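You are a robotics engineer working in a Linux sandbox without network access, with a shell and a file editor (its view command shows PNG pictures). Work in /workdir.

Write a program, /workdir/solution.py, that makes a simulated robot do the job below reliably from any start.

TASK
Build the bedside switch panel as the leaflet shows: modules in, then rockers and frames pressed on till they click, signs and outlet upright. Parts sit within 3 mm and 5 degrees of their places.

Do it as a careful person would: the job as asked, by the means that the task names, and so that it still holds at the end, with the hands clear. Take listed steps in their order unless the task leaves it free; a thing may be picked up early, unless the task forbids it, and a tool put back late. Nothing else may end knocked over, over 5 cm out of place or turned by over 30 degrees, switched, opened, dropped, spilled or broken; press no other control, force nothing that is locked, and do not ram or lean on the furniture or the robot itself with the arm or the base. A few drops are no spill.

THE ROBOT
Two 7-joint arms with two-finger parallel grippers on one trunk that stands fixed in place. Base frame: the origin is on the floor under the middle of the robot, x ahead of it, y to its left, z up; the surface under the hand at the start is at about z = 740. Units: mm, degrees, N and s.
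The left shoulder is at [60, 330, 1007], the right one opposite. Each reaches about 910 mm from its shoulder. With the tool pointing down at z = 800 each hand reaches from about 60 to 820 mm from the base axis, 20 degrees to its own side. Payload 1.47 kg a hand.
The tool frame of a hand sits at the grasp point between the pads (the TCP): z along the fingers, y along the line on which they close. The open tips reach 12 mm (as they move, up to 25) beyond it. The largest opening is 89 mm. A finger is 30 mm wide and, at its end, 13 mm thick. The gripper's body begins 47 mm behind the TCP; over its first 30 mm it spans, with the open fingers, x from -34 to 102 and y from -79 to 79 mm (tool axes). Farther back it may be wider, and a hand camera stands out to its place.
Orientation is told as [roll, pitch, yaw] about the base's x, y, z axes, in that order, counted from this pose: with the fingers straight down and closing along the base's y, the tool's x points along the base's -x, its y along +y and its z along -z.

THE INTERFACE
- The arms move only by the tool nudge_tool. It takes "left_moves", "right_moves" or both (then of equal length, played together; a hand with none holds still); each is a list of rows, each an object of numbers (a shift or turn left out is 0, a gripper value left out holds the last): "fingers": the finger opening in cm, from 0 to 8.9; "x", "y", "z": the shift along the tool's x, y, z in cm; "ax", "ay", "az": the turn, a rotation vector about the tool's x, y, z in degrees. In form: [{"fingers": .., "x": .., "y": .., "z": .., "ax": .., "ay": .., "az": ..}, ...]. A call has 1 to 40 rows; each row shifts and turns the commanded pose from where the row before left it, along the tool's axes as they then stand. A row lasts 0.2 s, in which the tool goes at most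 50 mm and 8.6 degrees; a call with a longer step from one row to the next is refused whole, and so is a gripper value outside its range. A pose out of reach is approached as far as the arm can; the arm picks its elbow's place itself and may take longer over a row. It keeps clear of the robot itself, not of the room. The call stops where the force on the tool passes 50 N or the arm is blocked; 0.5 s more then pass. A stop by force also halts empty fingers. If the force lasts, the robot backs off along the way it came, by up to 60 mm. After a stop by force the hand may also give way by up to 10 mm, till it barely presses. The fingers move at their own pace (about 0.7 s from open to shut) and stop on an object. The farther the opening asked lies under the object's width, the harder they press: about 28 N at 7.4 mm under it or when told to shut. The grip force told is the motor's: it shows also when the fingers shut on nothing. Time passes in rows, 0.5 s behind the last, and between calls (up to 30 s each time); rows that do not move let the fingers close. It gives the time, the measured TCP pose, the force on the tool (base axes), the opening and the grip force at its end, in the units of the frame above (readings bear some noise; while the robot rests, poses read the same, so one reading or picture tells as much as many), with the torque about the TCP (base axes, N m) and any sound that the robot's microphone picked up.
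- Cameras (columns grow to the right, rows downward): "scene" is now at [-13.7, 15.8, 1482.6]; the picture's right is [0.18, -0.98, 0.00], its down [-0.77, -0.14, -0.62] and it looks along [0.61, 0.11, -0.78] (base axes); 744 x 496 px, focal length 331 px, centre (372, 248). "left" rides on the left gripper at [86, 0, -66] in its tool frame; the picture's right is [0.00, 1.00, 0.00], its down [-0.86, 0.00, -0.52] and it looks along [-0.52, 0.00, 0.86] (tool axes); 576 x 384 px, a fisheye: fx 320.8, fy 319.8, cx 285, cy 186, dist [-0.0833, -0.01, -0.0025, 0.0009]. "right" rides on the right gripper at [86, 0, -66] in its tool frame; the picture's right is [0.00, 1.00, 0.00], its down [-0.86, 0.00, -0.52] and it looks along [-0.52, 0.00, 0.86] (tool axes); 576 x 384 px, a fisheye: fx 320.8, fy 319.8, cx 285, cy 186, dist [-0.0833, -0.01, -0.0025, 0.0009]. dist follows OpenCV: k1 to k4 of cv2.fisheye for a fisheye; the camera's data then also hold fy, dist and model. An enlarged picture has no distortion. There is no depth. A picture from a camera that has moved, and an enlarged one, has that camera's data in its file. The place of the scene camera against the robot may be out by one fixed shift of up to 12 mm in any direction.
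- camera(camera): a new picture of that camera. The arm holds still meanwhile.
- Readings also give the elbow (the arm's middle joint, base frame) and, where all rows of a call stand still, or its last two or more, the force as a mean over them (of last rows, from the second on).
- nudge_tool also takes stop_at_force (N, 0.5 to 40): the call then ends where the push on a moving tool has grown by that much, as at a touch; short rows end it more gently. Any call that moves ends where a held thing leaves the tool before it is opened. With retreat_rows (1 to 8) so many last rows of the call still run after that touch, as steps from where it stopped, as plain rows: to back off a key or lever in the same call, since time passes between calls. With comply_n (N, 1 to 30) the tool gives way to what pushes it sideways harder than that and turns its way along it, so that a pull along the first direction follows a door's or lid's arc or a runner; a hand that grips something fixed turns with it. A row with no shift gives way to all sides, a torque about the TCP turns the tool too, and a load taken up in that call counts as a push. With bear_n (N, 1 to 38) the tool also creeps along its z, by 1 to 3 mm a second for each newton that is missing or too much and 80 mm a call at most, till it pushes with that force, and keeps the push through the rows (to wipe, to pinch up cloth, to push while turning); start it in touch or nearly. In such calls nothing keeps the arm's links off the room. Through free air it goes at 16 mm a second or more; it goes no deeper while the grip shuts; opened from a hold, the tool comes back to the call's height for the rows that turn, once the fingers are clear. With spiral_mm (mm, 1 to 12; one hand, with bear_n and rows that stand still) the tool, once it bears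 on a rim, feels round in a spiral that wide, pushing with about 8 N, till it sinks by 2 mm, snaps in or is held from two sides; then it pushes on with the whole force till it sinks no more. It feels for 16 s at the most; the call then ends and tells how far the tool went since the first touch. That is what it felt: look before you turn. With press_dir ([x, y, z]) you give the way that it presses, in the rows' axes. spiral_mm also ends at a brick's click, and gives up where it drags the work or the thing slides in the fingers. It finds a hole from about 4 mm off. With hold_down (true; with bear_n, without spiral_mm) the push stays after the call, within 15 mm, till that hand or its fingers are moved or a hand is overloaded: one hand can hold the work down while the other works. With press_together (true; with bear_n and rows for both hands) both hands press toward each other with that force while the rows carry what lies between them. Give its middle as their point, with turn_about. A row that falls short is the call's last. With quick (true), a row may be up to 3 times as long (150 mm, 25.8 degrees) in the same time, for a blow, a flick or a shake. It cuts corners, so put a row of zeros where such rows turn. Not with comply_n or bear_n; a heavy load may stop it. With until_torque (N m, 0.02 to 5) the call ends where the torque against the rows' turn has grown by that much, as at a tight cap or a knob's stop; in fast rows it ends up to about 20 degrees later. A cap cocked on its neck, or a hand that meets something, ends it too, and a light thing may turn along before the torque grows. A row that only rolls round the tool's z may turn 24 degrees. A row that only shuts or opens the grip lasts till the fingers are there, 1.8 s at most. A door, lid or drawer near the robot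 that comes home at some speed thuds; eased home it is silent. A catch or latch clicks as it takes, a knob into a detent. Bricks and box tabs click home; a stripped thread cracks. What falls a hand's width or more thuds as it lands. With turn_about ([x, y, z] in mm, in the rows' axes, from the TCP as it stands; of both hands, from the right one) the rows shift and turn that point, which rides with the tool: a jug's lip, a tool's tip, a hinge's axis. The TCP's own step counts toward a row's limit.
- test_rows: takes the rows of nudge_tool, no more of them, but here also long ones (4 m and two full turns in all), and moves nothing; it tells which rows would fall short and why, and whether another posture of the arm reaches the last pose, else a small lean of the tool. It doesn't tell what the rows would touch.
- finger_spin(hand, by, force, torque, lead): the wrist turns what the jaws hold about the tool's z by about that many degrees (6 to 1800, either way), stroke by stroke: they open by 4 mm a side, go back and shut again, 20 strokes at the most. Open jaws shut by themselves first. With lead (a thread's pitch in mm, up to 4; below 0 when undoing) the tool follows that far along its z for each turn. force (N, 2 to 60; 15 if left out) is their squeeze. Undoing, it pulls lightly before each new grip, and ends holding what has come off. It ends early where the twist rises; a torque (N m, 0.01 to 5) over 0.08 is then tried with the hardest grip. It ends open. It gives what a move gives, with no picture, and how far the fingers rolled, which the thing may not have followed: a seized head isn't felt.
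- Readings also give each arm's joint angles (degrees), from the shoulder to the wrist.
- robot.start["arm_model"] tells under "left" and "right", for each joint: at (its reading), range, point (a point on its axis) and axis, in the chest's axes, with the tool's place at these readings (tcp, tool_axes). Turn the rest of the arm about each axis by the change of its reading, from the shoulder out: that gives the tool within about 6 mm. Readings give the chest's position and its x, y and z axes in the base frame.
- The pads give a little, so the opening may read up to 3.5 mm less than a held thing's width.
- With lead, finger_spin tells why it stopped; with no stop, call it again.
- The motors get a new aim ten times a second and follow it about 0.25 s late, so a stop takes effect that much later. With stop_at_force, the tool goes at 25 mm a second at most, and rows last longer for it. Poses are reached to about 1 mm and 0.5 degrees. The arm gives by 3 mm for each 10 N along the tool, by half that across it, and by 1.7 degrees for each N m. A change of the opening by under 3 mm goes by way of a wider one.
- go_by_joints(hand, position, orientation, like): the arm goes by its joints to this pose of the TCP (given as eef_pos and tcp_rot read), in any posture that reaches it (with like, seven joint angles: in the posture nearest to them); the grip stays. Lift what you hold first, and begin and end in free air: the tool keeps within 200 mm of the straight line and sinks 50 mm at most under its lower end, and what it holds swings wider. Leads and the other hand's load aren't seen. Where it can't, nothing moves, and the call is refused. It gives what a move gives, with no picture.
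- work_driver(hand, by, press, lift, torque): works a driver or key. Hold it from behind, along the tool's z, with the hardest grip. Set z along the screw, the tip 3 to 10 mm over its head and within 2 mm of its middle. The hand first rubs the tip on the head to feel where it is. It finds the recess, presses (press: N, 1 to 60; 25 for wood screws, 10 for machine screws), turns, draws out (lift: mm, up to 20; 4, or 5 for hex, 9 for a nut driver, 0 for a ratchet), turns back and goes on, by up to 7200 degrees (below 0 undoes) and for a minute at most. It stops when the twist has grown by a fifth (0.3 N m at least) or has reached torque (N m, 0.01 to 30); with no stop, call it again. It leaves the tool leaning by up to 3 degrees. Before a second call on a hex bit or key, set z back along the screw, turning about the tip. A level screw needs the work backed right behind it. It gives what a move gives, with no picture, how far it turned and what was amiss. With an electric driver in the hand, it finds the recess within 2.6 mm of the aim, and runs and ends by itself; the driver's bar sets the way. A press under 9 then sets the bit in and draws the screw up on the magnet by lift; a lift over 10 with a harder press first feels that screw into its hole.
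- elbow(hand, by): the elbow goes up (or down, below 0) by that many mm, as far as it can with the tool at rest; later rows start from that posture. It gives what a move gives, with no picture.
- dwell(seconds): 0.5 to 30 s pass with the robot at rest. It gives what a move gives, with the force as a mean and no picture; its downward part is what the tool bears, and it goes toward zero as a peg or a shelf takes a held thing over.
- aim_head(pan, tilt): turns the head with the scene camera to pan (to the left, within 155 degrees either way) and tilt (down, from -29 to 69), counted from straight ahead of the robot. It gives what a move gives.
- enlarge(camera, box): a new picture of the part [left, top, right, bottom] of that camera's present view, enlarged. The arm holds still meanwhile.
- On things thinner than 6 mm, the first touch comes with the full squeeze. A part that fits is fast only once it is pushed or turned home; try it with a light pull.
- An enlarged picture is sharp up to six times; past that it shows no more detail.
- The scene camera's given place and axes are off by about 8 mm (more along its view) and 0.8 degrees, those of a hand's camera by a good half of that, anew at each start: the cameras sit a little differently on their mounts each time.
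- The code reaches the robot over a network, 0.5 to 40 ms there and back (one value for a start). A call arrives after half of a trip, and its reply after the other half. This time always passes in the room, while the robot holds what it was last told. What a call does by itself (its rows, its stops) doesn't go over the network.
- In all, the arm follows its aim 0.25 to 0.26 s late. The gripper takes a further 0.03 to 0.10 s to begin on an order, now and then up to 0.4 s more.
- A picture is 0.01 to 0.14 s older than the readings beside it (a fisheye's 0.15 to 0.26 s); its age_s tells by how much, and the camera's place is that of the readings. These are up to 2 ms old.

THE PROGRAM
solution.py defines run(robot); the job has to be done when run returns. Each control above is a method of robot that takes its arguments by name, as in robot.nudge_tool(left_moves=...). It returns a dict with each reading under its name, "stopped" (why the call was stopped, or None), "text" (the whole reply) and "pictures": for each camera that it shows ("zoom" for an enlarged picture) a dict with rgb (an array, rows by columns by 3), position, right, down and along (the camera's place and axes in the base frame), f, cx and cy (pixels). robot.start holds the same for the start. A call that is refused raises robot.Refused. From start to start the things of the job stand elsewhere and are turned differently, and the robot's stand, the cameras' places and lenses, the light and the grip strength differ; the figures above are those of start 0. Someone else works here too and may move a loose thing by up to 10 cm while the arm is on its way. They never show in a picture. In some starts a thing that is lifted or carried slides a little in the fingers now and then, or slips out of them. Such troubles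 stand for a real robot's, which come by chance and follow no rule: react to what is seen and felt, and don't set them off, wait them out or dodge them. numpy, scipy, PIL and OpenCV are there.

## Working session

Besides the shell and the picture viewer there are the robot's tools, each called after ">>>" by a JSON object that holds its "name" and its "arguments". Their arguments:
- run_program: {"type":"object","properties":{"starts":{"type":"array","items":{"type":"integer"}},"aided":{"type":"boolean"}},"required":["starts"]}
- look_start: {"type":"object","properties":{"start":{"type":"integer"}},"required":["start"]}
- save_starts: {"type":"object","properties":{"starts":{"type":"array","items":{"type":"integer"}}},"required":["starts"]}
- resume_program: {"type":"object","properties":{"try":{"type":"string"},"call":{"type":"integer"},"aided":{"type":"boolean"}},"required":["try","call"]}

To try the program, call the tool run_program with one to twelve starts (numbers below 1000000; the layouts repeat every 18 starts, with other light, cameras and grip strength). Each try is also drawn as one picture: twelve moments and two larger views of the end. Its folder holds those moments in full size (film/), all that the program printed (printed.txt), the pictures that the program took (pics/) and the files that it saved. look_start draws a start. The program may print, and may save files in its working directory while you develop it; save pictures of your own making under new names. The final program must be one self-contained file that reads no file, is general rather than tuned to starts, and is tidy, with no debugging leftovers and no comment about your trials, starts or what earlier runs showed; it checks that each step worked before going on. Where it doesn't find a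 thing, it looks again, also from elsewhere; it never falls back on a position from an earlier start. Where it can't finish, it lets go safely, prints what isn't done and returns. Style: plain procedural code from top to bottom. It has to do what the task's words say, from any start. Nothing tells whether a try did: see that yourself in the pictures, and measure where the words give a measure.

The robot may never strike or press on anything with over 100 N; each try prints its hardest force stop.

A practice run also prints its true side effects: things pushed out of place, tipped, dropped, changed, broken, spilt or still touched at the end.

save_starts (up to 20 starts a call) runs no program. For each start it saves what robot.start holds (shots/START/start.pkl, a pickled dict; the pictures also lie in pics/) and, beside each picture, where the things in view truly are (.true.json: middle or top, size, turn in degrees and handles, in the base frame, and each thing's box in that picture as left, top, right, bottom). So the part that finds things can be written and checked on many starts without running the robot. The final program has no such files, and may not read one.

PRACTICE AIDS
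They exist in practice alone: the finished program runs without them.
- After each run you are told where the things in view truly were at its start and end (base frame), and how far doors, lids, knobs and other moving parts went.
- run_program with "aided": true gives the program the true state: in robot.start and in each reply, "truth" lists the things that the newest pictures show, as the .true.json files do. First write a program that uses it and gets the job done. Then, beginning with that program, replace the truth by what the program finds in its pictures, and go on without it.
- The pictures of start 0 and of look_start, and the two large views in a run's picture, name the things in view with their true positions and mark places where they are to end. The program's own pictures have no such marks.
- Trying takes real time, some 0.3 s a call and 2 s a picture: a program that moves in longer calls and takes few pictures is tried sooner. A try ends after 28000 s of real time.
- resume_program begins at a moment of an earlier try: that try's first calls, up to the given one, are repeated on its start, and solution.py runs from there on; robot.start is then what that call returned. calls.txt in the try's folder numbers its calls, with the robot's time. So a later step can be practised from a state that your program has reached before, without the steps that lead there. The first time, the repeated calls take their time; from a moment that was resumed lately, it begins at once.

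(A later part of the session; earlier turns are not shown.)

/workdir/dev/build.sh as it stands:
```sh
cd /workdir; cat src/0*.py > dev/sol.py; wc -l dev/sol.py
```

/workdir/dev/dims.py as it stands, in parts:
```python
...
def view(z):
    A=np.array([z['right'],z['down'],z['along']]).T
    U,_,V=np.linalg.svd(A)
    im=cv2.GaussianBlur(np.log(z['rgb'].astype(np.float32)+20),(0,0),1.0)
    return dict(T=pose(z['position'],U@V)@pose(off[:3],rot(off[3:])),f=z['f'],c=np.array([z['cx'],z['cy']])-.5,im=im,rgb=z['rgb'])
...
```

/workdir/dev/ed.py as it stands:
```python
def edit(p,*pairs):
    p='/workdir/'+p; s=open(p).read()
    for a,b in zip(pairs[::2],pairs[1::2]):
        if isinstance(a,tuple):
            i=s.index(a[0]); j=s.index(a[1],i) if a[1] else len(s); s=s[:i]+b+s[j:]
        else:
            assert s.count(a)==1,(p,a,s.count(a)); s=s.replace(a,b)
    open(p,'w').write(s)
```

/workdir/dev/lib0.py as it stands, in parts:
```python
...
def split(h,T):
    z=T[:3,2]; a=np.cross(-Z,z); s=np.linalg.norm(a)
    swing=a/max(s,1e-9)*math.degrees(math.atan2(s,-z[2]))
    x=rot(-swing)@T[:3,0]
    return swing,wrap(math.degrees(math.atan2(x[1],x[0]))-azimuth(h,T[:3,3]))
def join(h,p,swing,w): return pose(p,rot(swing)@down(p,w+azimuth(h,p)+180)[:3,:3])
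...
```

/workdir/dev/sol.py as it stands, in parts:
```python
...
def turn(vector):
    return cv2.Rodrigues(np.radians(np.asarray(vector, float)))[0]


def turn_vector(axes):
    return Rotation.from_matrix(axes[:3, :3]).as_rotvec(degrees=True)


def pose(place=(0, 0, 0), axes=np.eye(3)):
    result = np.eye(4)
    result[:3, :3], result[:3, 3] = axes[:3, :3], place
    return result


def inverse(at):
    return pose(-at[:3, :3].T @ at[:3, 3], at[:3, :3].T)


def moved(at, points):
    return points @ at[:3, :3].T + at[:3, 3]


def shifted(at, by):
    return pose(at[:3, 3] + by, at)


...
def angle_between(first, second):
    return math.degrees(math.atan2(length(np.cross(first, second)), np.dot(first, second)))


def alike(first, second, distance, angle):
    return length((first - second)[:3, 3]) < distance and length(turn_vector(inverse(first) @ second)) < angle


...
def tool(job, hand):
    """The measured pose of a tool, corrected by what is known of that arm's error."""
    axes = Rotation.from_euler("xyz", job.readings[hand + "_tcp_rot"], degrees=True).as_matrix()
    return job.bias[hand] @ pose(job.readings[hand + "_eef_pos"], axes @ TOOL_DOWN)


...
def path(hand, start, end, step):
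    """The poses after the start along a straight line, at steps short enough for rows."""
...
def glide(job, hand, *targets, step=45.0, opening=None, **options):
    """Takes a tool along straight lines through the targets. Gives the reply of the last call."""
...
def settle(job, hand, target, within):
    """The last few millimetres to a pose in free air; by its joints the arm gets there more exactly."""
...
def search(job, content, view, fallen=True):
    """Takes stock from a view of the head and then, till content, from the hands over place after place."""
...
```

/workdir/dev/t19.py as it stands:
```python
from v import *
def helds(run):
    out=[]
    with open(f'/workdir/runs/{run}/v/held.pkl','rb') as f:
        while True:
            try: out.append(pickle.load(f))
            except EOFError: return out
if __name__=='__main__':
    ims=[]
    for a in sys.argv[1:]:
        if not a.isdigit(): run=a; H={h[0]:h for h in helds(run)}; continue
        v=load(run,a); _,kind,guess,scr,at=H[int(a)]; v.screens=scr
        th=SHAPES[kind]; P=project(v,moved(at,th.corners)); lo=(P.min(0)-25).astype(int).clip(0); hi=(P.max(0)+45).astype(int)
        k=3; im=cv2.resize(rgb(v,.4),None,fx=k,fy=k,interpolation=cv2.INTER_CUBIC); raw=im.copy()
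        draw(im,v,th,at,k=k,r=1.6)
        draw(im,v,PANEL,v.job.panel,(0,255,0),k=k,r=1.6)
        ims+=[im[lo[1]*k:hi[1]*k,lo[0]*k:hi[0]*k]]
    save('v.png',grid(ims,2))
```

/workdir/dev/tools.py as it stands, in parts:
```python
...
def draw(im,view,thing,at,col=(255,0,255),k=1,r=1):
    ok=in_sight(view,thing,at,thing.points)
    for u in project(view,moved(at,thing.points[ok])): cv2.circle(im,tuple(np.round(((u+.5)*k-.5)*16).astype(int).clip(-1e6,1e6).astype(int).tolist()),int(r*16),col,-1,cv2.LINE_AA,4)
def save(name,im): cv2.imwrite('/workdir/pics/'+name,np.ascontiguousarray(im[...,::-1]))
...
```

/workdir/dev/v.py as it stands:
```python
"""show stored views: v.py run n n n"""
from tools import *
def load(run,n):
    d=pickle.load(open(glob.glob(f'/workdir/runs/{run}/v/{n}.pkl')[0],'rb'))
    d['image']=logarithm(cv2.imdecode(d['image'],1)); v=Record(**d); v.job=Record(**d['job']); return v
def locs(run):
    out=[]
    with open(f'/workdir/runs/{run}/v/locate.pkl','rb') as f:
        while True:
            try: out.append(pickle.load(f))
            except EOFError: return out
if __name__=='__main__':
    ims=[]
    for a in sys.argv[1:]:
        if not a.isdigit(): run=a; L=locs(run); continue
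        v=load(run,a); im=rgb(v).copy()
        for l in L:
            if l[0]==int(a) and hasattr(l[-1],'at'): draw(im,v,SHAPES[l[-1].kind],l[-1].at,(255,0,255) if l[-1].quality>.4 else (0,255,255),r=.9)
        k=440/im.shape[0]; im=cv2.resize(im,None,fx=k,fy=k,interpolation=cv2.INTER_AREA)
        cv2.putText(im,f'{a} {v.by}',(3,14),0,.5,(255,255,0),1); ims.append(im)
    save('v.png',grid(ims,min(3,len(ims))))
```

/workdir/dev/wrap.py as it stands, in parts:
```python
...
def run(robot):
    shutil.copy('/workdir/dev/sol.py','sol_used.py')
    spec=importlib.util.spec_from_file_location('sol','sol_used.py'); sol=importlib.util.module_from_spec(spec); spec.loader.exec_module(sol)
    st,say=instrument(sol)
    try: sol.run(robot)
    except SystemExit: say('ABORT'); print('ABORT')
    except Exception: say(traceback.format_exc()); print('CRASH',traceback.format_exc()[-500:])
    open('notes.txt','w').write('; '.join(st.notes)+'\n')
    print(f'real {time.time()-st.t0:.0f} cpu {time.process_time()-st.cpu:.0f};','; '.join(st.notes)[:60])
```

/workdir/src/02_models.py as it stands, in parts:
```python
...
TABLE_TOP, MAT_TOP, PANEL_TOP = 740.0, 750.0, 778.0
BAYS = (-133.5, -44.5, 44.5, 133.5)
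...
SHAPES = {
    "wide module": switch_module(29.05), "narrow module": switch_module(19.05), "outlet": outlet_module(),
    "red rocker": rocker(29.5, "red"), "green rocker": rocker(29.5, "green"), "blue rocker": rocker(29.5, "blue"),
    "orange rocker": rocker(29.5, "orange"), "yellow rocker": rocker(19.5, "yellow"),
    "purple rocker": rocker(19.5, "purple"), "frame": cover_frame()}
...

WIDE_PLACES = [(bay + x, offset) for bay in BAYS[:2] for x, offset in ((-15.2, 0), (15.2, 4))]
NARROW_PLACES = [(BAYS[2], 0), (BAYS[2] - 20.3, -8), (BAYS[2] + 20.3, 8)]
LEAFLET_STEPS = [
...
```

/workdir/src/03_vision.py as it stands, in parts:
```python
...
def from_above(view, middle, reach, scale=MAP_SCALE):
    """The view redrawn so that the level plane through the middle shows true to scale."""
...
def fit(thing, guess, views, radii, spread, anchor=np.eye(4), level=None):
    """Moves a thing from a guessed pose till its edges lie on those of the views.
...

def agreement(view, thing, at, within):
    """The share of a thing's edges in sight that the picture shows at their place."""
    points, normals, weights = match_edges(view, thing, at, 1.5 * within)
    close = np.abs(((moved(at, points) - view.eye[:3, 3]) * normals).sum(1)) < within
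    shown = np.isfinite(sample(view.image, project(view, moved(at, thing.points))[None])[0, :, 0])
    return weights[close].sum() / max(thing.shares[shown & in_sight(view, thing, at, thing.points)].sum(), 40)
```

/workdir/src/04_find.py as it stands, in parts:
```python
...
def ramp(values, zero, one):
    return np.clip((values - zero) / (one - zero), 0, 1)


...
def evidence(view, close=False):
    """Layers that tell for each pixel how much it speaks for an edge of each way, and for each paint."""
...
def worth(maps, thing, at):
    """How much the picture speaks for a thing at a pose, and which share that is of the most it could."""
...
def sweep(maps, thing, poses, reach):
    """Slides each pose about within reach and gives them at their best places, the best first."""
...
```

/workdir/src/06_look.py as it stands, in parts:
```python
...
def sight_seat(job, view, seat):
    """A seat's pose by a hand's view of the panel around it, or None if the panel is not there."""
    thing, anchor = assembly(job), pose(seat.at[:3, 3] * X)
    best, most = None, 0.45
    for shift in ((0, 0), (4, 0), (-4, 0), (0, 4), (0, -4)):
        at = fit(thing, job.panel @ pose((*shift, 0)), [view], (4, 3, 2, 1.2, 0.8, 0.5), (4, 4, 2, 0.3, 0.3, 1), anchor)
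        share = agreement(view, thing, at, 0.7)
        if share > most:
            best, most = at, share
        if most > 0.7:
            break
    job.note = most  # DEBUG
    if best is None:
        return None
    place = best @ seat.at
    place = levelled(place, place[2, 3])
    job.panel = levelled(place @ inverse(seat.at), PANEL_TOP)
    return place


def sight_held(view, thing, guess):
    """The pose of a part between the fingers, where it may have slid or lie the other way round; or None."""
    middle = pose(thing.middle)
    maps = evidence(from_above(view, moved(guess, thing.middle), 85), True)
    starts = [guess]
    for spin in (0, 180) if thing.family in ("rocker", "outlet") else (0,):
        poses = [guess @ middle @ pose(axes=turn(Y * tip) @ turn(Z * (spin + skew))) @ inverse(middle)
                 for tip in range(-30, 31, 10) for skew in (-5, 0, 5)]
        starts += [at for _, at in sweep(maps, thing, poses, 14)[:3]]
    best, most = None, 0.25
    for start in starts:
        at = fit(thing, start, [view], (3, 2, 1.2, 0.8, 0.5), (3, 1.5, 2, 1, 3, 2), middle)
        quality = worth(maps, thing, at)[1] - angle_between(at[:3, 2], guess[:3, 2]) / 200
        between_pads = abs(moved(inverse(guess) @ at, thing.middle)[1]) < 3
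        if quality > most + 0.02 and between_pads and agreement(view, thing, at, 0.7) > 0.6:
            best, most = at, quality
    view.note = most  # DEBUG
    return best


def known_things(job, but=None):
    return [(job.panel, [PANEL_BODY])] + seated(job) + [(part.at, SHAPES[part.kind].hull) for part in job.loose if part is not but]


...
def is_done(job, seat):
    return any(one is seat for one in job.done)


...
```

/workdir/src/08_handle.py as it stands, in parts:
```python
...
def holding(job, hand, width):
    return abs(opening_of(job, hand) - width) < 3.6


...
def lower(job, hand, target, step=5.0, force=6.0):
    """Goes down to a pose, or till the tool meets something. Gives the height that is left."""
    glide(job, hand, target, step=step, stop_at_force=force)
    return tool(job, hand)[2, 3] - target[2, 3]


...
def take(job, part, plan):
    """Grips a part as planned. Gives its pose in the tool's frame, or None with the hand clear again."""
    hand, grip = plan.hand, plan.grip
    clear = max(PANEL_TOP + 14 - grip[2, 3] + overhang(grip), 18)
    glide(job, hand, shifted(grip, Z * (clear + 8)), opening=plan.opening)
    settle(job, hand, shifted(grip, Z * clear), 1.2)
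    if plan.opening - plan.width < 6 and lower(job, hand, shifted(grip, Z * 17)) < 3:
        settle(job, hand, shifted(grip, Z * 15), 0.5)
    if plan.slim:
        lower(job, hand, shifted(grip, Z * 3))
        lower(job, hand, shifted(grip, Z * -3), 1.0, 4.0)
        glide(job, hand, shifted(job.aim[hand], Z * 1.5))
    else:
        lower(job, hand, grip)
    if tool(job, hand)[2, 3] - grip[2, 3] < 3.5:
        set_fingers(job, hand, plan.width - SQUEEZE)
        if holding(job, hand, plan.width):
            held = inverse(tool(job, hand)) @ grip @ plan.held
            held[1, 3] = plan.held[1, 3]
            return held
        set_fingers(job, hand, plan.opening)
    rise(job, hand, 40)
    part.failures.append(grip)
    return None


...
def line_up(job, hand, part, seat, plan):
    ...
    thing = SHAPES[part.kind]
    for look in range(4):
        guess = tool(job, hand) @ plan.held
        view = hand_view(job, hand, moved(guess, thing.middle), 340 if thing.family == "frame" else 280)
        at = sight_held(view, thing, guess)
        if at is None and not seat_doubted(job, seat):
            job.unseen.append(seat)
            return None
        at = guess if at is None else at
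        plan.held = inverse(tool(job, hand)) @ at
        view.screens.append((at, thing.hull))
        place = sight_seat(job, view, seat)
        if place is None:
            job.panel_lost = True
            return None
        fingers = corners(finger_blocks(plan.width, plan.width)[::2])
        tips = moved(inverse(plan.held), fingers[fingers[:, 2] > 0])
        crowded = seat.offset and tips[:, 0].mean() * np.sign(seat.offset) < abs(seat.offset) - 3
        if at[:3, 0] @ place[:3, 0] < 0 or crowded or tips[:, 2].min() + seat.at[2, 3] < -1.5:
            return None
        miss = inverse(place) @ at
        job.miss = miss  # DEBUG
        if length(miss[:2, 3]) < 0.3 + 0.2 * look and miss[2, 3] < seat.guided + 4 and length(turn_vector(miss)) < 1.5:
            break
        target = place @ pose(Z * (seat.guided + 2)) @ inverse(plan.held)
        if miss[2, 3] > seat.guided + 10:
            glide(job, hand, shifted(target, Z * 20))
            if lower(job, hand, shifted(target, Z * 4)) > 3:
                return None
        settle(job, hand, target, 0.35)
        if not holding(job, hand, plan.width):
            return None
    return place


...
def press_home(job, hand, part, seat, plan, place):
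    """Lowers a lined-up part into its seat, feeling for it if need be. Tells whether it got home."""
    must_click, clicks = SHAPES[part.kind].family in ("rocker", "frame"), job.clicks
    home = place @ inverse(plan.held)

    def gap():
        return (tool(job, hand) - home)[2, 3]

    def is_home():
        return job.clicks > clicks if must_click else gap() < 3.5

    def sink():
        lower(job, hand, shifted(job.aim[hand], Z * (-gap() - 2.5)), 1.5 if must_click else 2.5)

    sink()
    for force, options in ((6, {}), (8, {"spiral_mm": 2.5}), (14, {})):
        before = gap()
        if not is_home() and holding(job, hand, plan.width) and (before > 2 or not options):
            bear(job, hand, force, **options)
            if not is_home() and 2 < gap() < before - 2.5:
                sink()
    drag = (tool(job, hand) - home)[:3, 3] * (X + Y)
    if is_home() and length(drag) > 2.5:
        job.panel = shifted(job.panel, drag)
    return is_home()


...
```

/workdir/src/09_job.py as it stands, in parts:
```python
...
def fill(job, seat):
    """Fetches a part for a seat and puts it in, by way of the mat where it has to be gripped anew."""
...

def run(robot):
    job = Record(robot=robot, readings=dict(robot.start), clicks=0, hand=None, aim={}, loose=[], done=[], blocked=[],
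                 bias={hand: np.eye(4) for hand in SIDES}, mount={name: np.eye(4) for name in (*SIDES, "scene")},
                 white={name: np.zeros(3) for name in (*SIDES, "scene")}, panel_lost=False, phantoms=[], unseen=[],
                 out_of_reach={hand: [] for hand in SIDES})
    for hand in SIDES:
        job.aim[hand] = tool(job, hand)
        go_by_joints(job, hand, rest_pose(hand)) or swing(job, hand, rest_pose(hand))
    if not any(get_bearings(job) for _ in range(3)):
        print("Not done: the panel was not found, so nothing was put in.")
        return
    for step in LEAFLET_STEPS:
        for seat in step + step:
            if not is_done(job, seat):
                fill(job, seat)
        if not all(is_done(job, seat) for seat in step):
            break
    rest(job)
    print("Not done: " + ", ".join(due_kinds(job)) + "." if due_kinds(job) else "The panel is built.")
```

```bash
cd /workdir; cat > dev/t27.py <<'E'
import sys,re,numpy as np
np.set_printoptions(suppress=True,precision=1,linewidth=200)
vec=lambda s:np.array(s.split(),float)
for f in sys.argv[1:]:
    out=[]
    for l in open(f):
        if ' plan ' in l and 'NOTE' not in l: kind=re.search(r'plan (.*?) (left|right)',l); hand=kind.group(2); kind=kind.group(1)
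        if 'take True' in l: first=True
        m=re.search(r'held v (\d+) \[(.*?)\] r\[(.*?)\].*in tool \[(.*?)\]',l)
        if m:
            d=vec(m.group(2)); r=vec(m.group(3))
            if first or np.abs(d).max()>1.2: out.append(f"{'' if first else '*'}{kind[0]}{kind.split()[-1][0]}{d[0]:+.1f}{d[2]:+.1f}"+(f'r{np.abs(r).max():.0f}' if np.abs(r).max()>2.5 else ''))
            first=False
    print(f.split('/')[1],' '.join(out))
E
python dev/t27.py runs/019*/log.txt runs/020*/log.txt runs/021*/log.txt
```

```text
019_start16 wm-1.6-1.6 wm-1.1-1.6 wm-0.4-2.0 wm+1.8-1.9 oo+0.1+0.1 nm-0.3-1.5 nm+1.1-1.2 *nm-1.5+0.9 nm-0.6-2.1 rr+1.3-0.4 gr-0.3-2.2 br+1.9-1.6 *br-1.5-1.2 or-0.2-0.1 yr+1.0-1.3 yr+0.1-0.7 pr+1.5-3.0 ff-0.2+0.2 ff-1.0+0.2 ff-0.0+0.2 ff+0.4+0.1
019_start3 wm+1.3-0.1 wm+0.3-0.8 wm+1.0+0.1 wm+0.6-1.2 oo-0.3+0.1 nm+0.4-0.5 nm+0.1+0.2 nm-1.5-0.5 rr+0.2-0.3 gr-1.7-1.0 br+1.1-1.1 or-1.1-0.2 yr-1.5+0.8 yr-1.3+0.1 pr+1.2-1.1 ff+0.1+0.0 ff-0.9-0.1 ff-1.2-0.1 ff-0.5+0.6
020_start0 wm-0.2-1.3 wm-0.3-0.2 wm-0.9-2.1 wm-0.1-0.9 oo+0.4+0.2 nm-1.1-1.9 nm-0.6-0.6 nm-0.1-0.8 rr+0.4-0.1 gr-0.8-0.4 br+2.0-0.9 or+1.9-1.9 yr+1.0-0.7 yr+0.7-0.4 pr+1.9-1.3 ff+0.9-2.9 ff-0.1-0.1 ff+0.5+0.1r11 ff+0.5-0.1 ff+0.5+1.0
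020_start11 wm+0.7-1.3 wm-1.3-0.8 wm-0.4-0.6
020_start14 wm-0.1-0.5 wm-0.5-1.2 wm+1.0-1.1 *wm+1.5-1.3 *wm-0.7+1.5
020_start2 wm+0.4-1.2 wm-0.4-0.7 wm-0.2-0.9 wm+0.7-1.5 oo+0.7+0.3 nm+0.5-2.4 nm-1.1-1.2 nm-0.8-1.7 rr-0.3+0.3 gr-1.7-0.7 br+0.3-0.1 or+1.3-0.5 yr-1.1-1.3 yr-0.4-0.1 pr-2.2-0.5r4 ff-0.7-0.1 ff-1.5-0.0 ff+0.5+0.4 ff+0.3+1.0
021_start11 wm-1.1-1.1 wm-0.7-0.4 wm+0.0-0.9 wm-0.2-0.1 oo+1.0-0.2 nm-1.0-1.0 nm-0.9-0.8 *nm+1.5+0.1 *nm-2.8-0.1 *nm+1.3+0.6 nm-0.7-1.2 rr-0.8-0.3 *rr-1.4-0.7 gr+1.9-1.6 br+1.8-1.5 or-0.3-0.1 yr+1.8-1.2 yr-0.8-0.3 yr-1.0-1.0 yr-1.3-1.8 pr+1.9-1.8 ff+0.7-0.2 ff-1.6+0.0 ff-1.4-0.1 ff-0.0+0.2
021_start13 wm+0.3-1.0 wm+0.2-0.1 wm+0.4-0.5 wm+0.4-0.2 oo+1.5-0.6 nm-0.7-0.7 nm-0.4-1.3 nm+1.2-1.6 rr+0.9-1.5 gr+0.4-1.9 br+2.7-1.6 or-1.1-1.0 yr+0.8-1.2 yr+0.9-1.4 pr-0.9-0.3r3 ff-0.4-0.2 ff-1.3-0.5 ff+0.9-0.7 ff+1.5-0.1
021_start14 wm+0.1-1.0 wm+0.4-0.5 wm+0.7-1.0 wm+0.2-1.1 oo-0.6-0.6 nm+1.8-1.9 nm-1.3-0.9 nm-0.4-0.7 rr-0.8-0.7 gr-1.3-0.0 br+2.3-1.6 or+0.5-1.0 yr+1.3-1.6 *yr+0.0+1.3r8 *yr+0.1-1.6r5 yr-0.1-1.1 pr+1.0-2.2r3 ff+0.3-0.9 ff-1.3-0.5 ff-1.1-0.5 ff-0.5-0.5
021_start15 wm-0.7-0.3 wm+0.2-1.0 wm-0.0-0.3 wm-0.5-0.7 oo+0.1-3.4 nm-0.4-1.1 nm-0.7-0.8 *nm-1.9-0.6 nm-1.0+0.2 rr-1.0-0.3 gr+1.6-1.5 br+2.1-1.6 or-0.5-0.4 yr+0.1-0.6 pr-1.4-1.4
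021_start8 wm+0.9-1.1 wm+0.5-0.5 wm-0.7-1.0 wm-0.1-0.6 *wm+1.6-0.8 oo+0.6-0.2 nm+0.2-0.6 nm-0.6-0.0 nm-0.7+0.2 nm-0.8-0.6 rr-1.1-0.8 gr+2.3-1.8 br+3.1-2.2 or-2.2-1.1 yr+1.5-2.3 yr+2.4-1.6 pr+1.8-1.6 ff+0.5-0.2 ff+0.5-0.4 ff-1.0-0.5 ff-0.6+0.1
021_start9 wm+0.1-0.4 wm+1.1-1.1 wm+0.0-1.0 wm+0.1-0.7 oo-0.2+0.7 nm-0.1-0.9 nm-0.3-1.3 nm-0.9-1.0 rr+2.7-1.3 gr+1.9-1.3 br-0.7-1.0 or-1.3-0.7 yr+2.2-2.0 yr+0.3-0.4 pr-1.2-0.9 ff-1.6-0.1 ff-1.0-0.2 ff+0.4+0.2 ff+1.7-0.5
```

```bash
cd /workdir/dev; cat > /tmp/e1.py <<'E'
import sys; sys.path.insert(0,'/workdir/dev')
from ed import edit
edit('src/03_vision.py','''def agreement(view''','''def at_height(view, at, point, height):
    """One view tells depth poorly: slides a pose along the line of sight till a point of it is at a known height."""
    sight = moved(at, point) - view.eye[:3, 3]
    miss = height - moved(at, point)[2]
    return shifted(at, sight * miss / sight[2]) if abs(miss) < 2.5 else at


def agreement(view''')
edit('src/06_look.py','''    place = best @ seat.at
''','''    place = at_height(view, best, anchor[:3, 3], PANEL_TOP) @ seat.at
''')
edit('src/02_models.py','((-15.2, 0), (15.2, 4))','((-15.2, 0), (15.2, 4.5))','- 20.3, -8), (BAYS[2] + 20.3, 8)]','- 20.3, -9), (BAYS[2] + 20.3, 9)]')
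edit('src/08_handle.py','''        at = guess if at is None else at
''','''        at = guess if at is None else at_height(view, at, thing.middle, moved(guess, thing.middle)[2])
''','abs(seat.offset) - 3','abs(seat.offset) - 4',
'''        if miss[2, 3] > seat.guided + 10:
            glide(job, hand, shifted(target, Z * 20))
            if lower(job, hand, shifted(target, Z * 4)) > 3:
                return None
''','''        aside = shifted(target, place[:3, 0] * np.sign(seat.offset) * 2.5 * (thing.family == "rocker"))
        if miss[2, 3] > seat.guided + 10:
            glide(job, hand, shifted(aside, Z * 20))
            if lower(job, hand, shifted(aside, Z * 4)) > 3:
                return None
        if miss[2, 3] > seat.guided + 3 and not alike(aside, target, 1, 1):
            settle(job, hand, aside, 1.0)
''',
'miss[2, 3] < seat.guided + 4 and','miss[2, 3] < seat.guided + 3.2 and',
'''holding(job, hand, plan.width) and (before > 2 or not options):''','''holding(job, hand, plan.width):''')
edit('src/09_job.py','''def run(robot):''','''def is_next(job, seat, step):
    """Whether a seat is empty, and no empty one beside it has to be filled first."""
    first = [one for one in step if seat.offset and not one.offset and abs(one.at[0, 3] - seat.at[0, 3]) < 35]
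    return not is_done(job, seat) and all(is_done(job, one) for one in first)


def run(robot):''','''            if not is_done(job, seat):
                fill(job, seat)''','''            if is_next(job, seat, step):
                fill(job, seat)''')
E
python /tmp/e1.py; sh build.sh
cat > t28.py <<'E'
from t19 import *
run,n=sys.argv[1],int(sys.argv[2])
H={h[0]:h for h in helds(run)}; v=load(run,n); _,kind,guess,scr,r=H[n]; v.screens=scr; thing=SHAPES[kind]
middle=pose(thing.middle); maps=evidence(from_above(v,moved(guess,thing.middle),85),True)
at=fit(thing,guess,[v],(3,2,1.2,.8,.5),(3,1.5,2,1,3,2),middle)
print(kind,(inverse(guess)@at)[:3,3],turn_vector(inverse(guess)@at),worth(maps,thing,at),agreement(v,thing,at,.7))
im=rgb(v).copy(); draw(im,v,thing,at,r=1); save('v.png',im)
E
python t28.py 021_start11 114; grep -n "v 11[0-9]" ../runs/021_start11/log.txt | cut -c1-150
```

```text
1749 dev/sol.py
frame [-0.49 -1.02 -0.77] [ 0.2  -1.75  1.24] (np.float64(51.239600684481985), np.float64(0.08146450894366841)) 0.45098504373458875
564:1165.0 c838   held v 110 [ 0.7  0.2 -0.2] r[-0.4  0.2 -0.3] q0.57 in tool [-0.4  0.2 14.9]
567:1171.7 c845   held v 111 [0.  0.3 0.1] r[-0.3 -0.3 -0. ] q0.58 in tool [-0.4  0.4 14.8]
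569:1174.8 c849   held v 112 [-0.3 -0.3  0.1] r[-0.1  0.1 -0.1] q0.55 in tool [-0.1  0.2 14.8]
577:1184.3 c856   locate v 113 frame 1 reach 14 -> frame [500.8 461.5 749.4] y144 u[  0   0 100] q0.77 a0.99 1.0s
583:1196.8 c867   held v 114 None q0.25 in tool None
584:1196.8 c867 NOTE held v 114 None
591:1211.2 c877   locate v 115 frame 1 reach 14 -> frame [515.6 439.7 749.4] y-166 u[  0   0 100] q0.77 a1.00 0.9s
597:1224.9 c888   held v 116 [-1.6 -0.3  0. ] r[ 0.1 -0.4 -0.3] q0.68 in tool [-1.5  0.3 15.4]
600:1231.8 c896   held v 117 [ 0.2 -0.2  0.1] r[-0. -0.  0.] q0.72 in tool [-1.3  0.4 15.4]
602:1234.4 c899   held v 118 [ 0.2  0.1 -0.2] r[-0.1 -0.   0. ] q0.68 in tool [-1.3  0.4 15.5]
610:1246.0 c907   locate v 119 frame 1 reach 14 -> frame [ 455.  -150.   749.4] y129 u[  0   0 100] q0.84 a1.00 1.1s
```

View /workdir/pics/v.png

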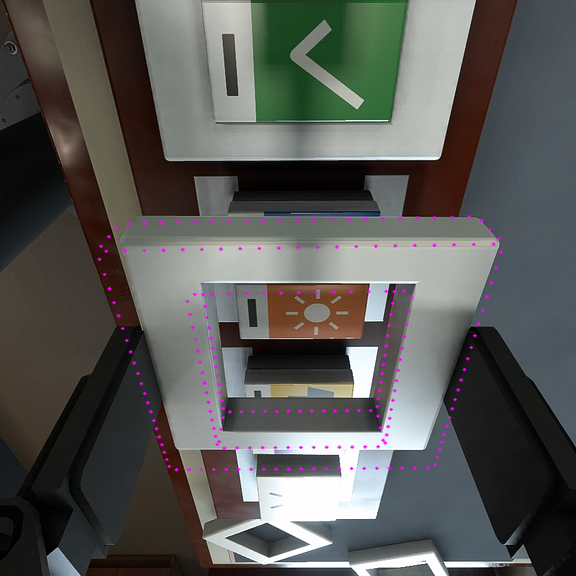

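```bash
cd /workdir/dev; cat > /tmp/e2.py <<'E'
import sys; sys.path.insert(0,'/workdir/dev')
from ed import edit
edit('src/06_look.py','''    for spin in (0, 180) if thing.family in ("rocker", "outlet") else (0,):
        poses = [guess @ middle @ pose(axes=turn(Y * tip) @ turn(Z * (spin + skew))) @ inverse(middle)
                 for tip in range(-30, 31, 10) for skew in (-5, 0, 5)]
        starts += [at for _, at in sweep(maps, thing, poses, 14)[:3]]
''','''    for spin, sunk in itertools.product((0, 180) if thing.family in ("rocker", "outlet") else (0,), (0, 5, 10)):
        poses = [guess @ middle @ pose(Z * -sunk, turn(Y * tip) @ turn(Z * (spin + skew))) @ inverse(middle)
                 for tip in range(-30, 31, 10) for skew in (-5, 0, 5)]
        starts += [at for _, at in sweep(maps, thing, poses, 14)[:2]]
''')
E
python /tmp/e2.py; sh build.sh
cat > t29.py <<'E'
from t19 import *
import multiprocessing as mp
cv2.setNumThreads(1)
def one(a):
    run,(n,kind,guess,scr,r)=a
    v=load(run,n); v.screens=scr; t=time.time(); at=sight_held(v,SHAPES[kind],guess); dt=time.time()-t
    if (at is None)!=(r is None) or at is not None and not alike(at,r,1.0,2): print(run,n,kind,None if at is None else ((inverse(guess)@at)[:3,3],turn_vector(inverse(guess)@at)),'was',None if r is None else (inverse(guess)@r)[:3,3],round(v.note,2))
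    return dt
if __name__=='__main__':
    jobs=[(os.path.basename(r),h) for pat in sys.argv[1:] for r in sorted(glob.glob('/workdir/runs/'+pat)) for h in helds(os.path.basename(r))] if (os:=__import__('os')) else 0
    print(len(jobs),np.mean(mp.Pool(4).map(one,jobs)))
E
nproc; time python t29.py '021*'
```

```text
1749 dev/sol.py
2
021_start13 25 wide module (array([ 2.7 , -0.05, -1.96]), array([ 0.69, -1.31,  1.5 ])) was [-0.72  0.03  0.49] 0.68
021_start13 26 wide module (array([ 1.97,  0.15, -0.85]), array([ 0.27, -1.69,  0.16])) was [0.06 0.04 0.3 ] 0.73
021_start13 39 narrow module (array([-3.29,  1.05, -4.32]), array([ 0.42, -0.83,  0.  ])) was [-0.78  0.45 -0.21] 0.58
021_start13 40 narrow module (array([-3.77,  0.85, -5.2 ]), array([ 0.06, -0.99,  0.24])) was [-0.62  0.11  0.11] 0.57
021_start13 46 narrow module (array([ 3.79, -0.41, -2.62]), array([-1.12, -1.41, -1.31])) was [-0.99  0.21  0.81] 0.58
021_start13 50 red rocker (array([ 1.91, -0.9 , -2.47]), array([-0.03, -0.9 ,  0.53])) was [ 0.85 -0.77 -1.46] 0.67
021_start14 88 purple rocker (array([-0.47,  0.18,  0.37]), array([0.2 , 0.5 , 0.13])) was [ 0.47  0.06 -0.59] 0.64
021_start14 22 wide module (array([ 1.82, -0.15, -1.53]), array([ 0.2 , -0.98,  0.62])) was [-0.62 -0.13  0.27] 0.76
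021_start14 23 wide module (array([ 2.6 ,  0.14, -1.98]), array([ 0.11, -1.02,  0.2 ])) was [ 0.2   0.19 -0.25] 0.69
021_start8 84 purple rocker (array([ 1.96, -0.85, -2.18]), array([-0.06, -2.18, -0.12])) was [-0.7  -0.12  0.43] 0.49
021_start11 107 purple rocker (array([-0.2 , -0.13, -0.05]), array([ 0.17,  0.38, -0.3 ])) was [-0.32 -0.1  -0.06] 0.67
021_start11 108 purple rocker (array([ 3.21, -0.36, -2.83]), array([ 0.08, -1.77,  0.  ])) was [ 0.24  0.38 -0.23] 0.74
021_start11 114 frame (array([ 1.24,  0.46, -6.6 ]), array([-0.86, -0.8 , -0.7 ])) was None 0.57
021_start13 65 yellow rocker (array([-0.56, -0.05,  0.71]), array([-0.15,  0.21, -0.08])) was [ 0.17 -0.18  0.03] 0.7
021_start13 74 purple rocker (array([-2.06, -1.05, -1.91]), array([-0.18,  1.24,  0.29])) was [ 0.42 -0.57  0.21] 0.77
021_start15 99 yellow rocker (array([ 2.34, -0.83, -2.76]), array([0.02, 1.51, 0.22])) was [-0.08 -0.02 -0.17] 0.63
021_start9 40 narrow module (array([-1.96, -0.7 , -1.92]), array([-0.57,  1.  ,  0.61])) was [0.69 0.21 0.17] 0.58
021_start9 54 green rocker (array([ 0.17, -0.24, -0.46]), array([-0.26, -1.37,  0.18])) was [-1.08 -0.04  0.8 ] 0.63
021_start11 88 yellow rocker (array([0.54, 0.14, 0.15]), array([-0.08, -3.56, -0.21])) was [0.47 0.08 0.04] 0.78
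021_start14 64 orange rocker (array([ 1.87, -0.87, -2.44]), array([ 0.41, -0.9 ,  0.46])) was [ 0.48 -0.78 -1.05] 0.59
021_start14 68 yellow rocker (array([ 2.41, -0.99, -2.7 ]), array([ 0.31, -1.2 ,  0.43])) was [ 1.28 -0.94 -1.62] 0.68
021_start8 26 wide module (array([ 2.81,  0.92, -2.41]), array([ 0.2 , -1.03, -0.12])) was [-0.58  0.26  0.18] 0.63
021_start8 50 narrow module (array([ 2.45,  0.14, -0.57]), array([ 0.07, -5.39,  0.25])) was [ 0.22  0.05 -0.27] 0.61
319 0.9198933701530145
real	1m18.706s
user	2m22.485s
sys	0m4.357s
```

```bash
cd /workdir/dev; cat > t30.py <<'E'
from t19 import *
import multiprocessing as mp,os
cv2.setNumThreads(1)
def one(a):
    run,(n,kind,guess,scr,r),held=a
    v=load(run,n); v.screens=scr; th=SHAPES[kind]; middle=pose(th.middle)
    kin=v.tool@held
    if r is not None and alike(r,guess,30,20): guess=at_height(v,guess,th.middle,moved(kin,th.middle)[2]) if abs(moved(kin,th.middle)[2]-moved(guess,th.middle)[2])<2.5 else kin
    maps=evidence(from_above(v,moved(guess,th.middle),85),True)
    res=[]
    for sunk,sd in ((0,.15),(0,2),(4,2),(9,2)):
        poses=[guess@middle@pose(Z*-sunk,turn(Y*tip)@turn(Z*skew))@inverse(middle) for tip in range(-30,31,10) for skew in (-5,0,5)]
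        best=(-1,0,guess)
        for st in [guess@pose(Z*-sunk)]+[a for _,a in sweep(maps,th,poses,14)[:2]]:
            at=fit(th,st,[v],(3,2,1.2,.8,.5),(3,1.5,sd,1,3,2),middle)
            q=worth(maps,th,at)[1]-angle_between(at[:3,2],guess[:3,2])/200
            if q>best[0]+.02: best=(q,agreement(v,th,at,.7),at)
        res.append(best)
    free=max(res[1:],key=lambda x:x[0])
    d=lambda at:(moved(at,th.middle)-moved(guess,th.middle))@guess[:3,:3]
    return run,n,kind,res[0][0],res[0][1],free[0],free[1],d(res[0][2]),d(free[2])
if __name__=='__main__':
    jobs=[]
    for r in sorted(glob.glob('/workdir/runs/02[01]*')):
        run=os.path.basename(r); last=-5
        for h in helds(run):
            if h[0]!=last+1: held=inverse(load(run,h[0]).tool)@h[2]
            last=h[0]; jobs.append((run,h,held))
    R=mp.Pool(2).map(one,jobs); pickle.dump(R,open('/tmp/t30.pkl','wb'))
    for fam in ('wide module','narrow module','outlet','rocker','frame'):
        X_=np.array([(r[3],r[4],r[5]-r[3],r[6]-r[4],r[8][2]) for r in R if fam in r[2]])
        print(fam,len(X_),'pinned q,a',np.percentile(X_[:,0],(2,50)),np.percentile(X_[:,1],(2,50)),'gain q',np.percentile(X_[:,2],(50,90,98)),'gain a',np.percentile(X_[:,3],(50,90,98)),'dz',np.percentile(X_[:,4],(2,10,50,90)))
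    for r in R:
        if r[5]-r[3]>.1 or r[8][2]<-3: print(*r[:3],np.array(r[3:7]),r[7],r[8])
E
time python t30.py
```

```text
wide module 97 pinned q,a [0.53 0.68] [0.81 0.95] gain q [0.03 0.09 0.14] gain a [0.   0.04 0.1 ] dz [-2.53 -1.97 -0.96 -0.27]
narrow module 77 pinned q,a [0.5 0.6] [0.78 0.93] gain q [0.04 0.1  0.15] gain a [0.   0.04 0.09] dz [-3.81 -2.8  -1.33 -0.57]
outlet 22 pinned q,a [0.48 0.72] [0.72 0.96] gain q [0.04 0.11 0.31] gain a [0.   0.07 0.21] dz [-3.35 -1.43 -0.37  0.62]
rocker 179 pinned q,a [0.5  0.69] [0.94 1.  ] gain q [0.02 0.07 0.09] gain a [0.   0.02 0.03] dz [-3.   -2.45 -1.3  -0.11]
frame 70 pinned q,a [0.35 0.68] [0.62 0.96] gain q [0.   0.06 0.28] gain a [0.   0.04 0.32] dz [-5.06 -0.8  -0.21  0.17]
020_start0 23 wide module [0.48 0.76 0.7  0.92] [ 0.17  0.42 -0.01] [-1.32  0.59 -2.35]
020_start0 37 narrow module [0.53 0.81 0.64 0.92] [-0.12  0.41 -0.  ] [-1.61  0.59 -2.09]
020_start0 38 narrow module [0.6  0.87 0.71 0.95] [-0.5   0.11 -0.03] [-2.42  0.02 -2.6 ]
020_start0 39 narrow module [0.6  0.93 0.71 0.94] [-0.32 -0.17 -0.02] [-2.36 -0.15 -2.71]
020_start0 44 narrow module [0.53 0.79 0.6  0.82] [ 0.17  0.06 -0.08] [-2.77 -0.68 -3.01]
020_start0 74 yellow rocker [0.61 1.   0.64 0.94] [ 0.1   0.3  -0.01] [ 5.46 -0.76 -6.4 ]
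020_start0 82 purple rocker [0.67 0.98 0.65 0.96] [ 1.04  1.   -0.03] [ 4.21  0.06 -3.7 ]
020_start0 86 frame [0.46 0.7  0.63 0.95] [-1.96 -0.44 -0.04] [ 0.73  0.68 -3.05]
020_start0 87 frame [0.44 0.65 0.68 0.94] [-2.41  2.03 -0.07] [ 0.59  0.36 -3.32]
020_start0 93 frame [0.3  0.55 0.7  0.94] [-0.61 -0.63  0.04] [ 0.51  0.86 -6.12]
020_start11 14 wide module [0.62 0.99 0.73 0.99] [-0.35  0.35 -0.06] [ 0.85  0.53 -1.49]
020_start14 22 wide module [0.62 0.94 0.76 0.94] [-0.8   0.08 -0.05] [ 2.49  0.38 -2.82]
020_start2 26 wide module [0.55 0.96 0.69 0.96] [-0.28  0.76 -0.02] [ 1.09  0.96 -2.02]
020_start2 27 wide module [0.6  0.88 0.73 0.98] [ 0.19 -0.07 -0.1 ] [ 2.33  0.43 -2.13]
020_start2 28 wide module [0.49 0.78 0.6  0.81] [-0.54 -0.77 -0.05] [ 3.18  0.09 -3.2 ]
020_start2 41 narrow module [0.54 0.83 0.7  0.98] [-0.79  0.1  -0.04] [ 1.31  0.38 -2.87]
020_start2 42 narrow module [0.58 0.96 0.72 0.95] [-1.01  0.55 -0.04] [ 0.82  0.99 -2.35]
020_start2 44 narrow module [0.58 0.94 0.71 0.97] [-0.63 -0.36 -0.03] [ 2.15 -0.13 -2.78]
020_start2 55 narrow module [0.49 0.89 0.64 0.95] [ 0.45  0.19 -0.01] [-1.63  0.45 -2.17]
021_start11 15 wide module [0.59 0.95 0.69 0.95] [-0.4   0.25 -0.03] [-1.43  0.05 -1.3 ]
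021_start11 50 narrow module [0.55 0.87 0.62 0.81] [ 0.6   0.24 -0.05] [-3.49 -0.76 -3.27]
021_start11 52 narrow module [0.56 0.9  0.62 0.82] [ 0.39  0.31 -0.  ] [-3.76 -0.54 -3.23]
021_start11 114 frame [0.27 0.6  0.58 0.94] [ 0.78  1.45 -0.06] [ 1.15  0.54 -6.59]
021_start13 25 wide module [0.56 0.92 0.71 0.92] [-0.14  0.1  -0.05] [ 1.47  0.02 -1.49]
021_start13 39 narrow module [0.55 0.77 0.58 0.77] [-0.38  0.39 -0.03] [-3.6   0.79 -4.4 ]
021_start13 40 narrow module [0.53 0.8  0.57 0.8 ] [-0.34  0.01 -0.01] [-4.17  0.79 -5.34]
021_start13 73 purple rocker [0.68 1.   0.73 0.98] [-0.09  0.24 -0.25] [-2.82 -0.35 -3.04]
021_start14 23 wide module [0.62 0.89 0.75 0.92] [-0.17  0.01 -0.03] [ 2.76  0.18 -2.5 ]
021_start15 36 outlet [0.43 0.68 0.77 0.93] [ 1.81 -0.18 -0.  ] [ 0.19  0.88 -3.42]
021_start15 37 outlet [0.55 0.77 0.83 0.93] [ 1.6  -0.25 -0.02] [ 0.04  0.81 -3.25]
021_start15 63 blue rocker [0.58 0.98 0.6  0.91] [ 0.65  0.27 -0.02] [ 3.58 -0.04 -3.23]
021_start8 59 green rocker [0.41 0.98 0.57 0.98] [-0.53  0.14 -0.05] [ 1.35 -0.22 -1.83]
021_start9 28 outlet [0.69 0.96 0.81 0.95] [ 0.68  0.33 -0.01] [1.03 0.39 0.78]
021_start9 40 narrow module [0.56 0.87 0.68 0.93] [-0.45  0.16  0.03] [-1.76  0.15 -2.13]
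real	1m51.569s
user	3m27.816s
sys	0m6.562s
```

```bash
cd /workdir/dev; cat > /tmp/e3.py <<'E'
import sys; sys.path.insert(0,'/workdir/dev')
from ed import edit
edit('src/06_look.py',('def sight_held(','def known_things'),'''def sight_held(view, thing, guess):
    """The pose of a part between the fingers, where it may have slid or lie the other way round; or None.

    One view tells depth poorly, so the part is taken to hang as low as guessed unless much speaks against it."""
    middle = pose(thing.middle)
    maps = evidence(from_above(view, moved(guess, thing.middle), 85), True)
    best, most = None, 0.2
    for spin, sunk in itertools.product((0, 180) if thing.family in ("rocker", "outlet") else (0,), (0, 3, 8)):
        level = guess @ middle @ pose(Z * -sunk, turn(Z * spin))
        poses = [level @ pose(axes=turn(Y * tip) @ turn(Z * skew)) @ inverse(middle)
                 for tip in range(-30, 31, 10) for skew in (-5, 0, 5)]
        for start in [level @ inverse(middle)] + [at for _, at in sweep(maps, thing, poses, 14)[:2]]:
            at = fit(thing, start, [view], (3, 2, 1.2, 0.8, 0.5), (3, 1.5, 2 if sunk else 0.15, 1, 3, 2), middle)
            along, across, _ = np.abs(moved(inverse(guess) @ at, thing.middle))
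            toll = angle_between(at[:3, 2], guess[:3, 2]) / 200 + 0.18 * ramp(along, 1, 4) + 0.12 * (sunk > 0)
            quality = worth(maps, thing, at)[1] - toll
            if quality > most + 0.02 and across < 3 and agreement(view, thing, at, 0.7) > 0.6:
                best, most = at, quality
    view.note = most  # DEBUG
    return best


''')
edit('src/08_handle.py','at = guess if at is None else at_height(view, at, thing.middle, moved(guess, thing.middle)[2])','at = guess if at is None else at')
edit('src/03_vision.py',('def at_height(','def agreement'),'')
edit('src/06_look.py','''    place = at_height(view, best, anchor[:3, 3], PANEL_TOP) @ seat.at
''','''    sight = moved(best, anchor[:3, 3]) - view.eye[:3, 3]
    place = shifted(best, sight * np.clip(PANEL_TOP - view.eye[2, 3] - sight[2], -1.5, 1.5) / sight[2]) @ seat.at
''')
E
python /tmp/e3.py; sh build.sh; python - <<'E'
import re
s=open('/workdir/dev/t30.py').read()
s=s[:s.index("    if r is not None and alike")]+'''    if r is not None and alike(kin,guess,30,20):
        sight=moved(guess,th.middle)-v.eye[:3,3]; guess=shifted(guess,sight*(moved(kin,th.middle)[2]-moved(guess,th.middle)[2])/sight[2])
    at=sight_held(v,th,guess)
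    d=None if at is None else (moved(at,th.middle)-moved(guess,th.middle))@guess[:3,:3]
    if at is None or abs(d[2])>.6 or abs(d[0])>1.6 or not alike(at,guess,9,5): print(run,n,kind,d,None if at is None else turn_vector(inverse(guess)@at),round(v.note,2),flush=True)
    return v.note
'''+s[s.index("if __name__"):s.index("    R=mp.Pool")]+'''    print(np.percentile(mp.Pool(2).map(one,jobs),(0,1,5,50)))
'''
open('/workdir/dev/t31.py','w').write(s)
E
time python t31.py; python v.py 021_start15 70 72 75
```

```text
1745 dev/sol.py
020_start0 23 wide module [-1.38  0.57 -2.43] [-0.   -0.76  0.26] 0.56
020_start2 51 narrow module [-1.28 -0.09  0.01] [ 0.44  7.01 -1.13] 0.43
020_start0 86 frame [ 0.77  0.71 -2.99] [-0.92 -1.16 -0.06] 0.51
020_start0 93 frame [ 0.61  0.89 -6.01] [-0.37  0.05 -0.32] 0.56
021_start11 97 yellow rocker [-0.48  0.05 -0.02] [-0.28 -5.28 -0.29] 0.85
021_start11 114 frame [ 1.14  0.53 -6.56] [-0.82 -0.83 -0.7 ] 0.46
021_start11 116 frame [-1.63 -0.27  0.03] [ 0.06 -0.38 -0.26] 0.64
021_start11 51 narrow module [-2.23 -0.09  0.  ] [-0.04  2.15  0.08] 0.54
021_start14 69 yellow rocker [0.65 0.49 0.13] [ 0.48 -7.03  0.3 ] 0.66
021_start14 70 yellow rocker [-0.6   0.2  -0.16] [-0.3   8.63 -0.21] 0.62
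021_start13 73 purple rocker [-0.09  0.24 -0.25] [-0.15 -5.43  0.27] 0.68
021_start15 36 outlet [ 0.15  1.01 -3.51] [-0.29  0.34 -0.02] 0.64
021_start9 68 yellow rocker [0.66 0.07 0.11] [ 0.08 -5.5   0.44] 0.61
021_start8 76 yellow rocker [0.31 0.52 0.06] [ 0.39 -6.92  0.26] 0.64
021_start9 80 frame [-1.63  0.3  -0.08] [ 0.26 -0.3  -0.09] 0.67
[0.41 0.48 0.53 0.67]
real	2m7.354s
user	3m52.474s
sys	0m6.188s
```

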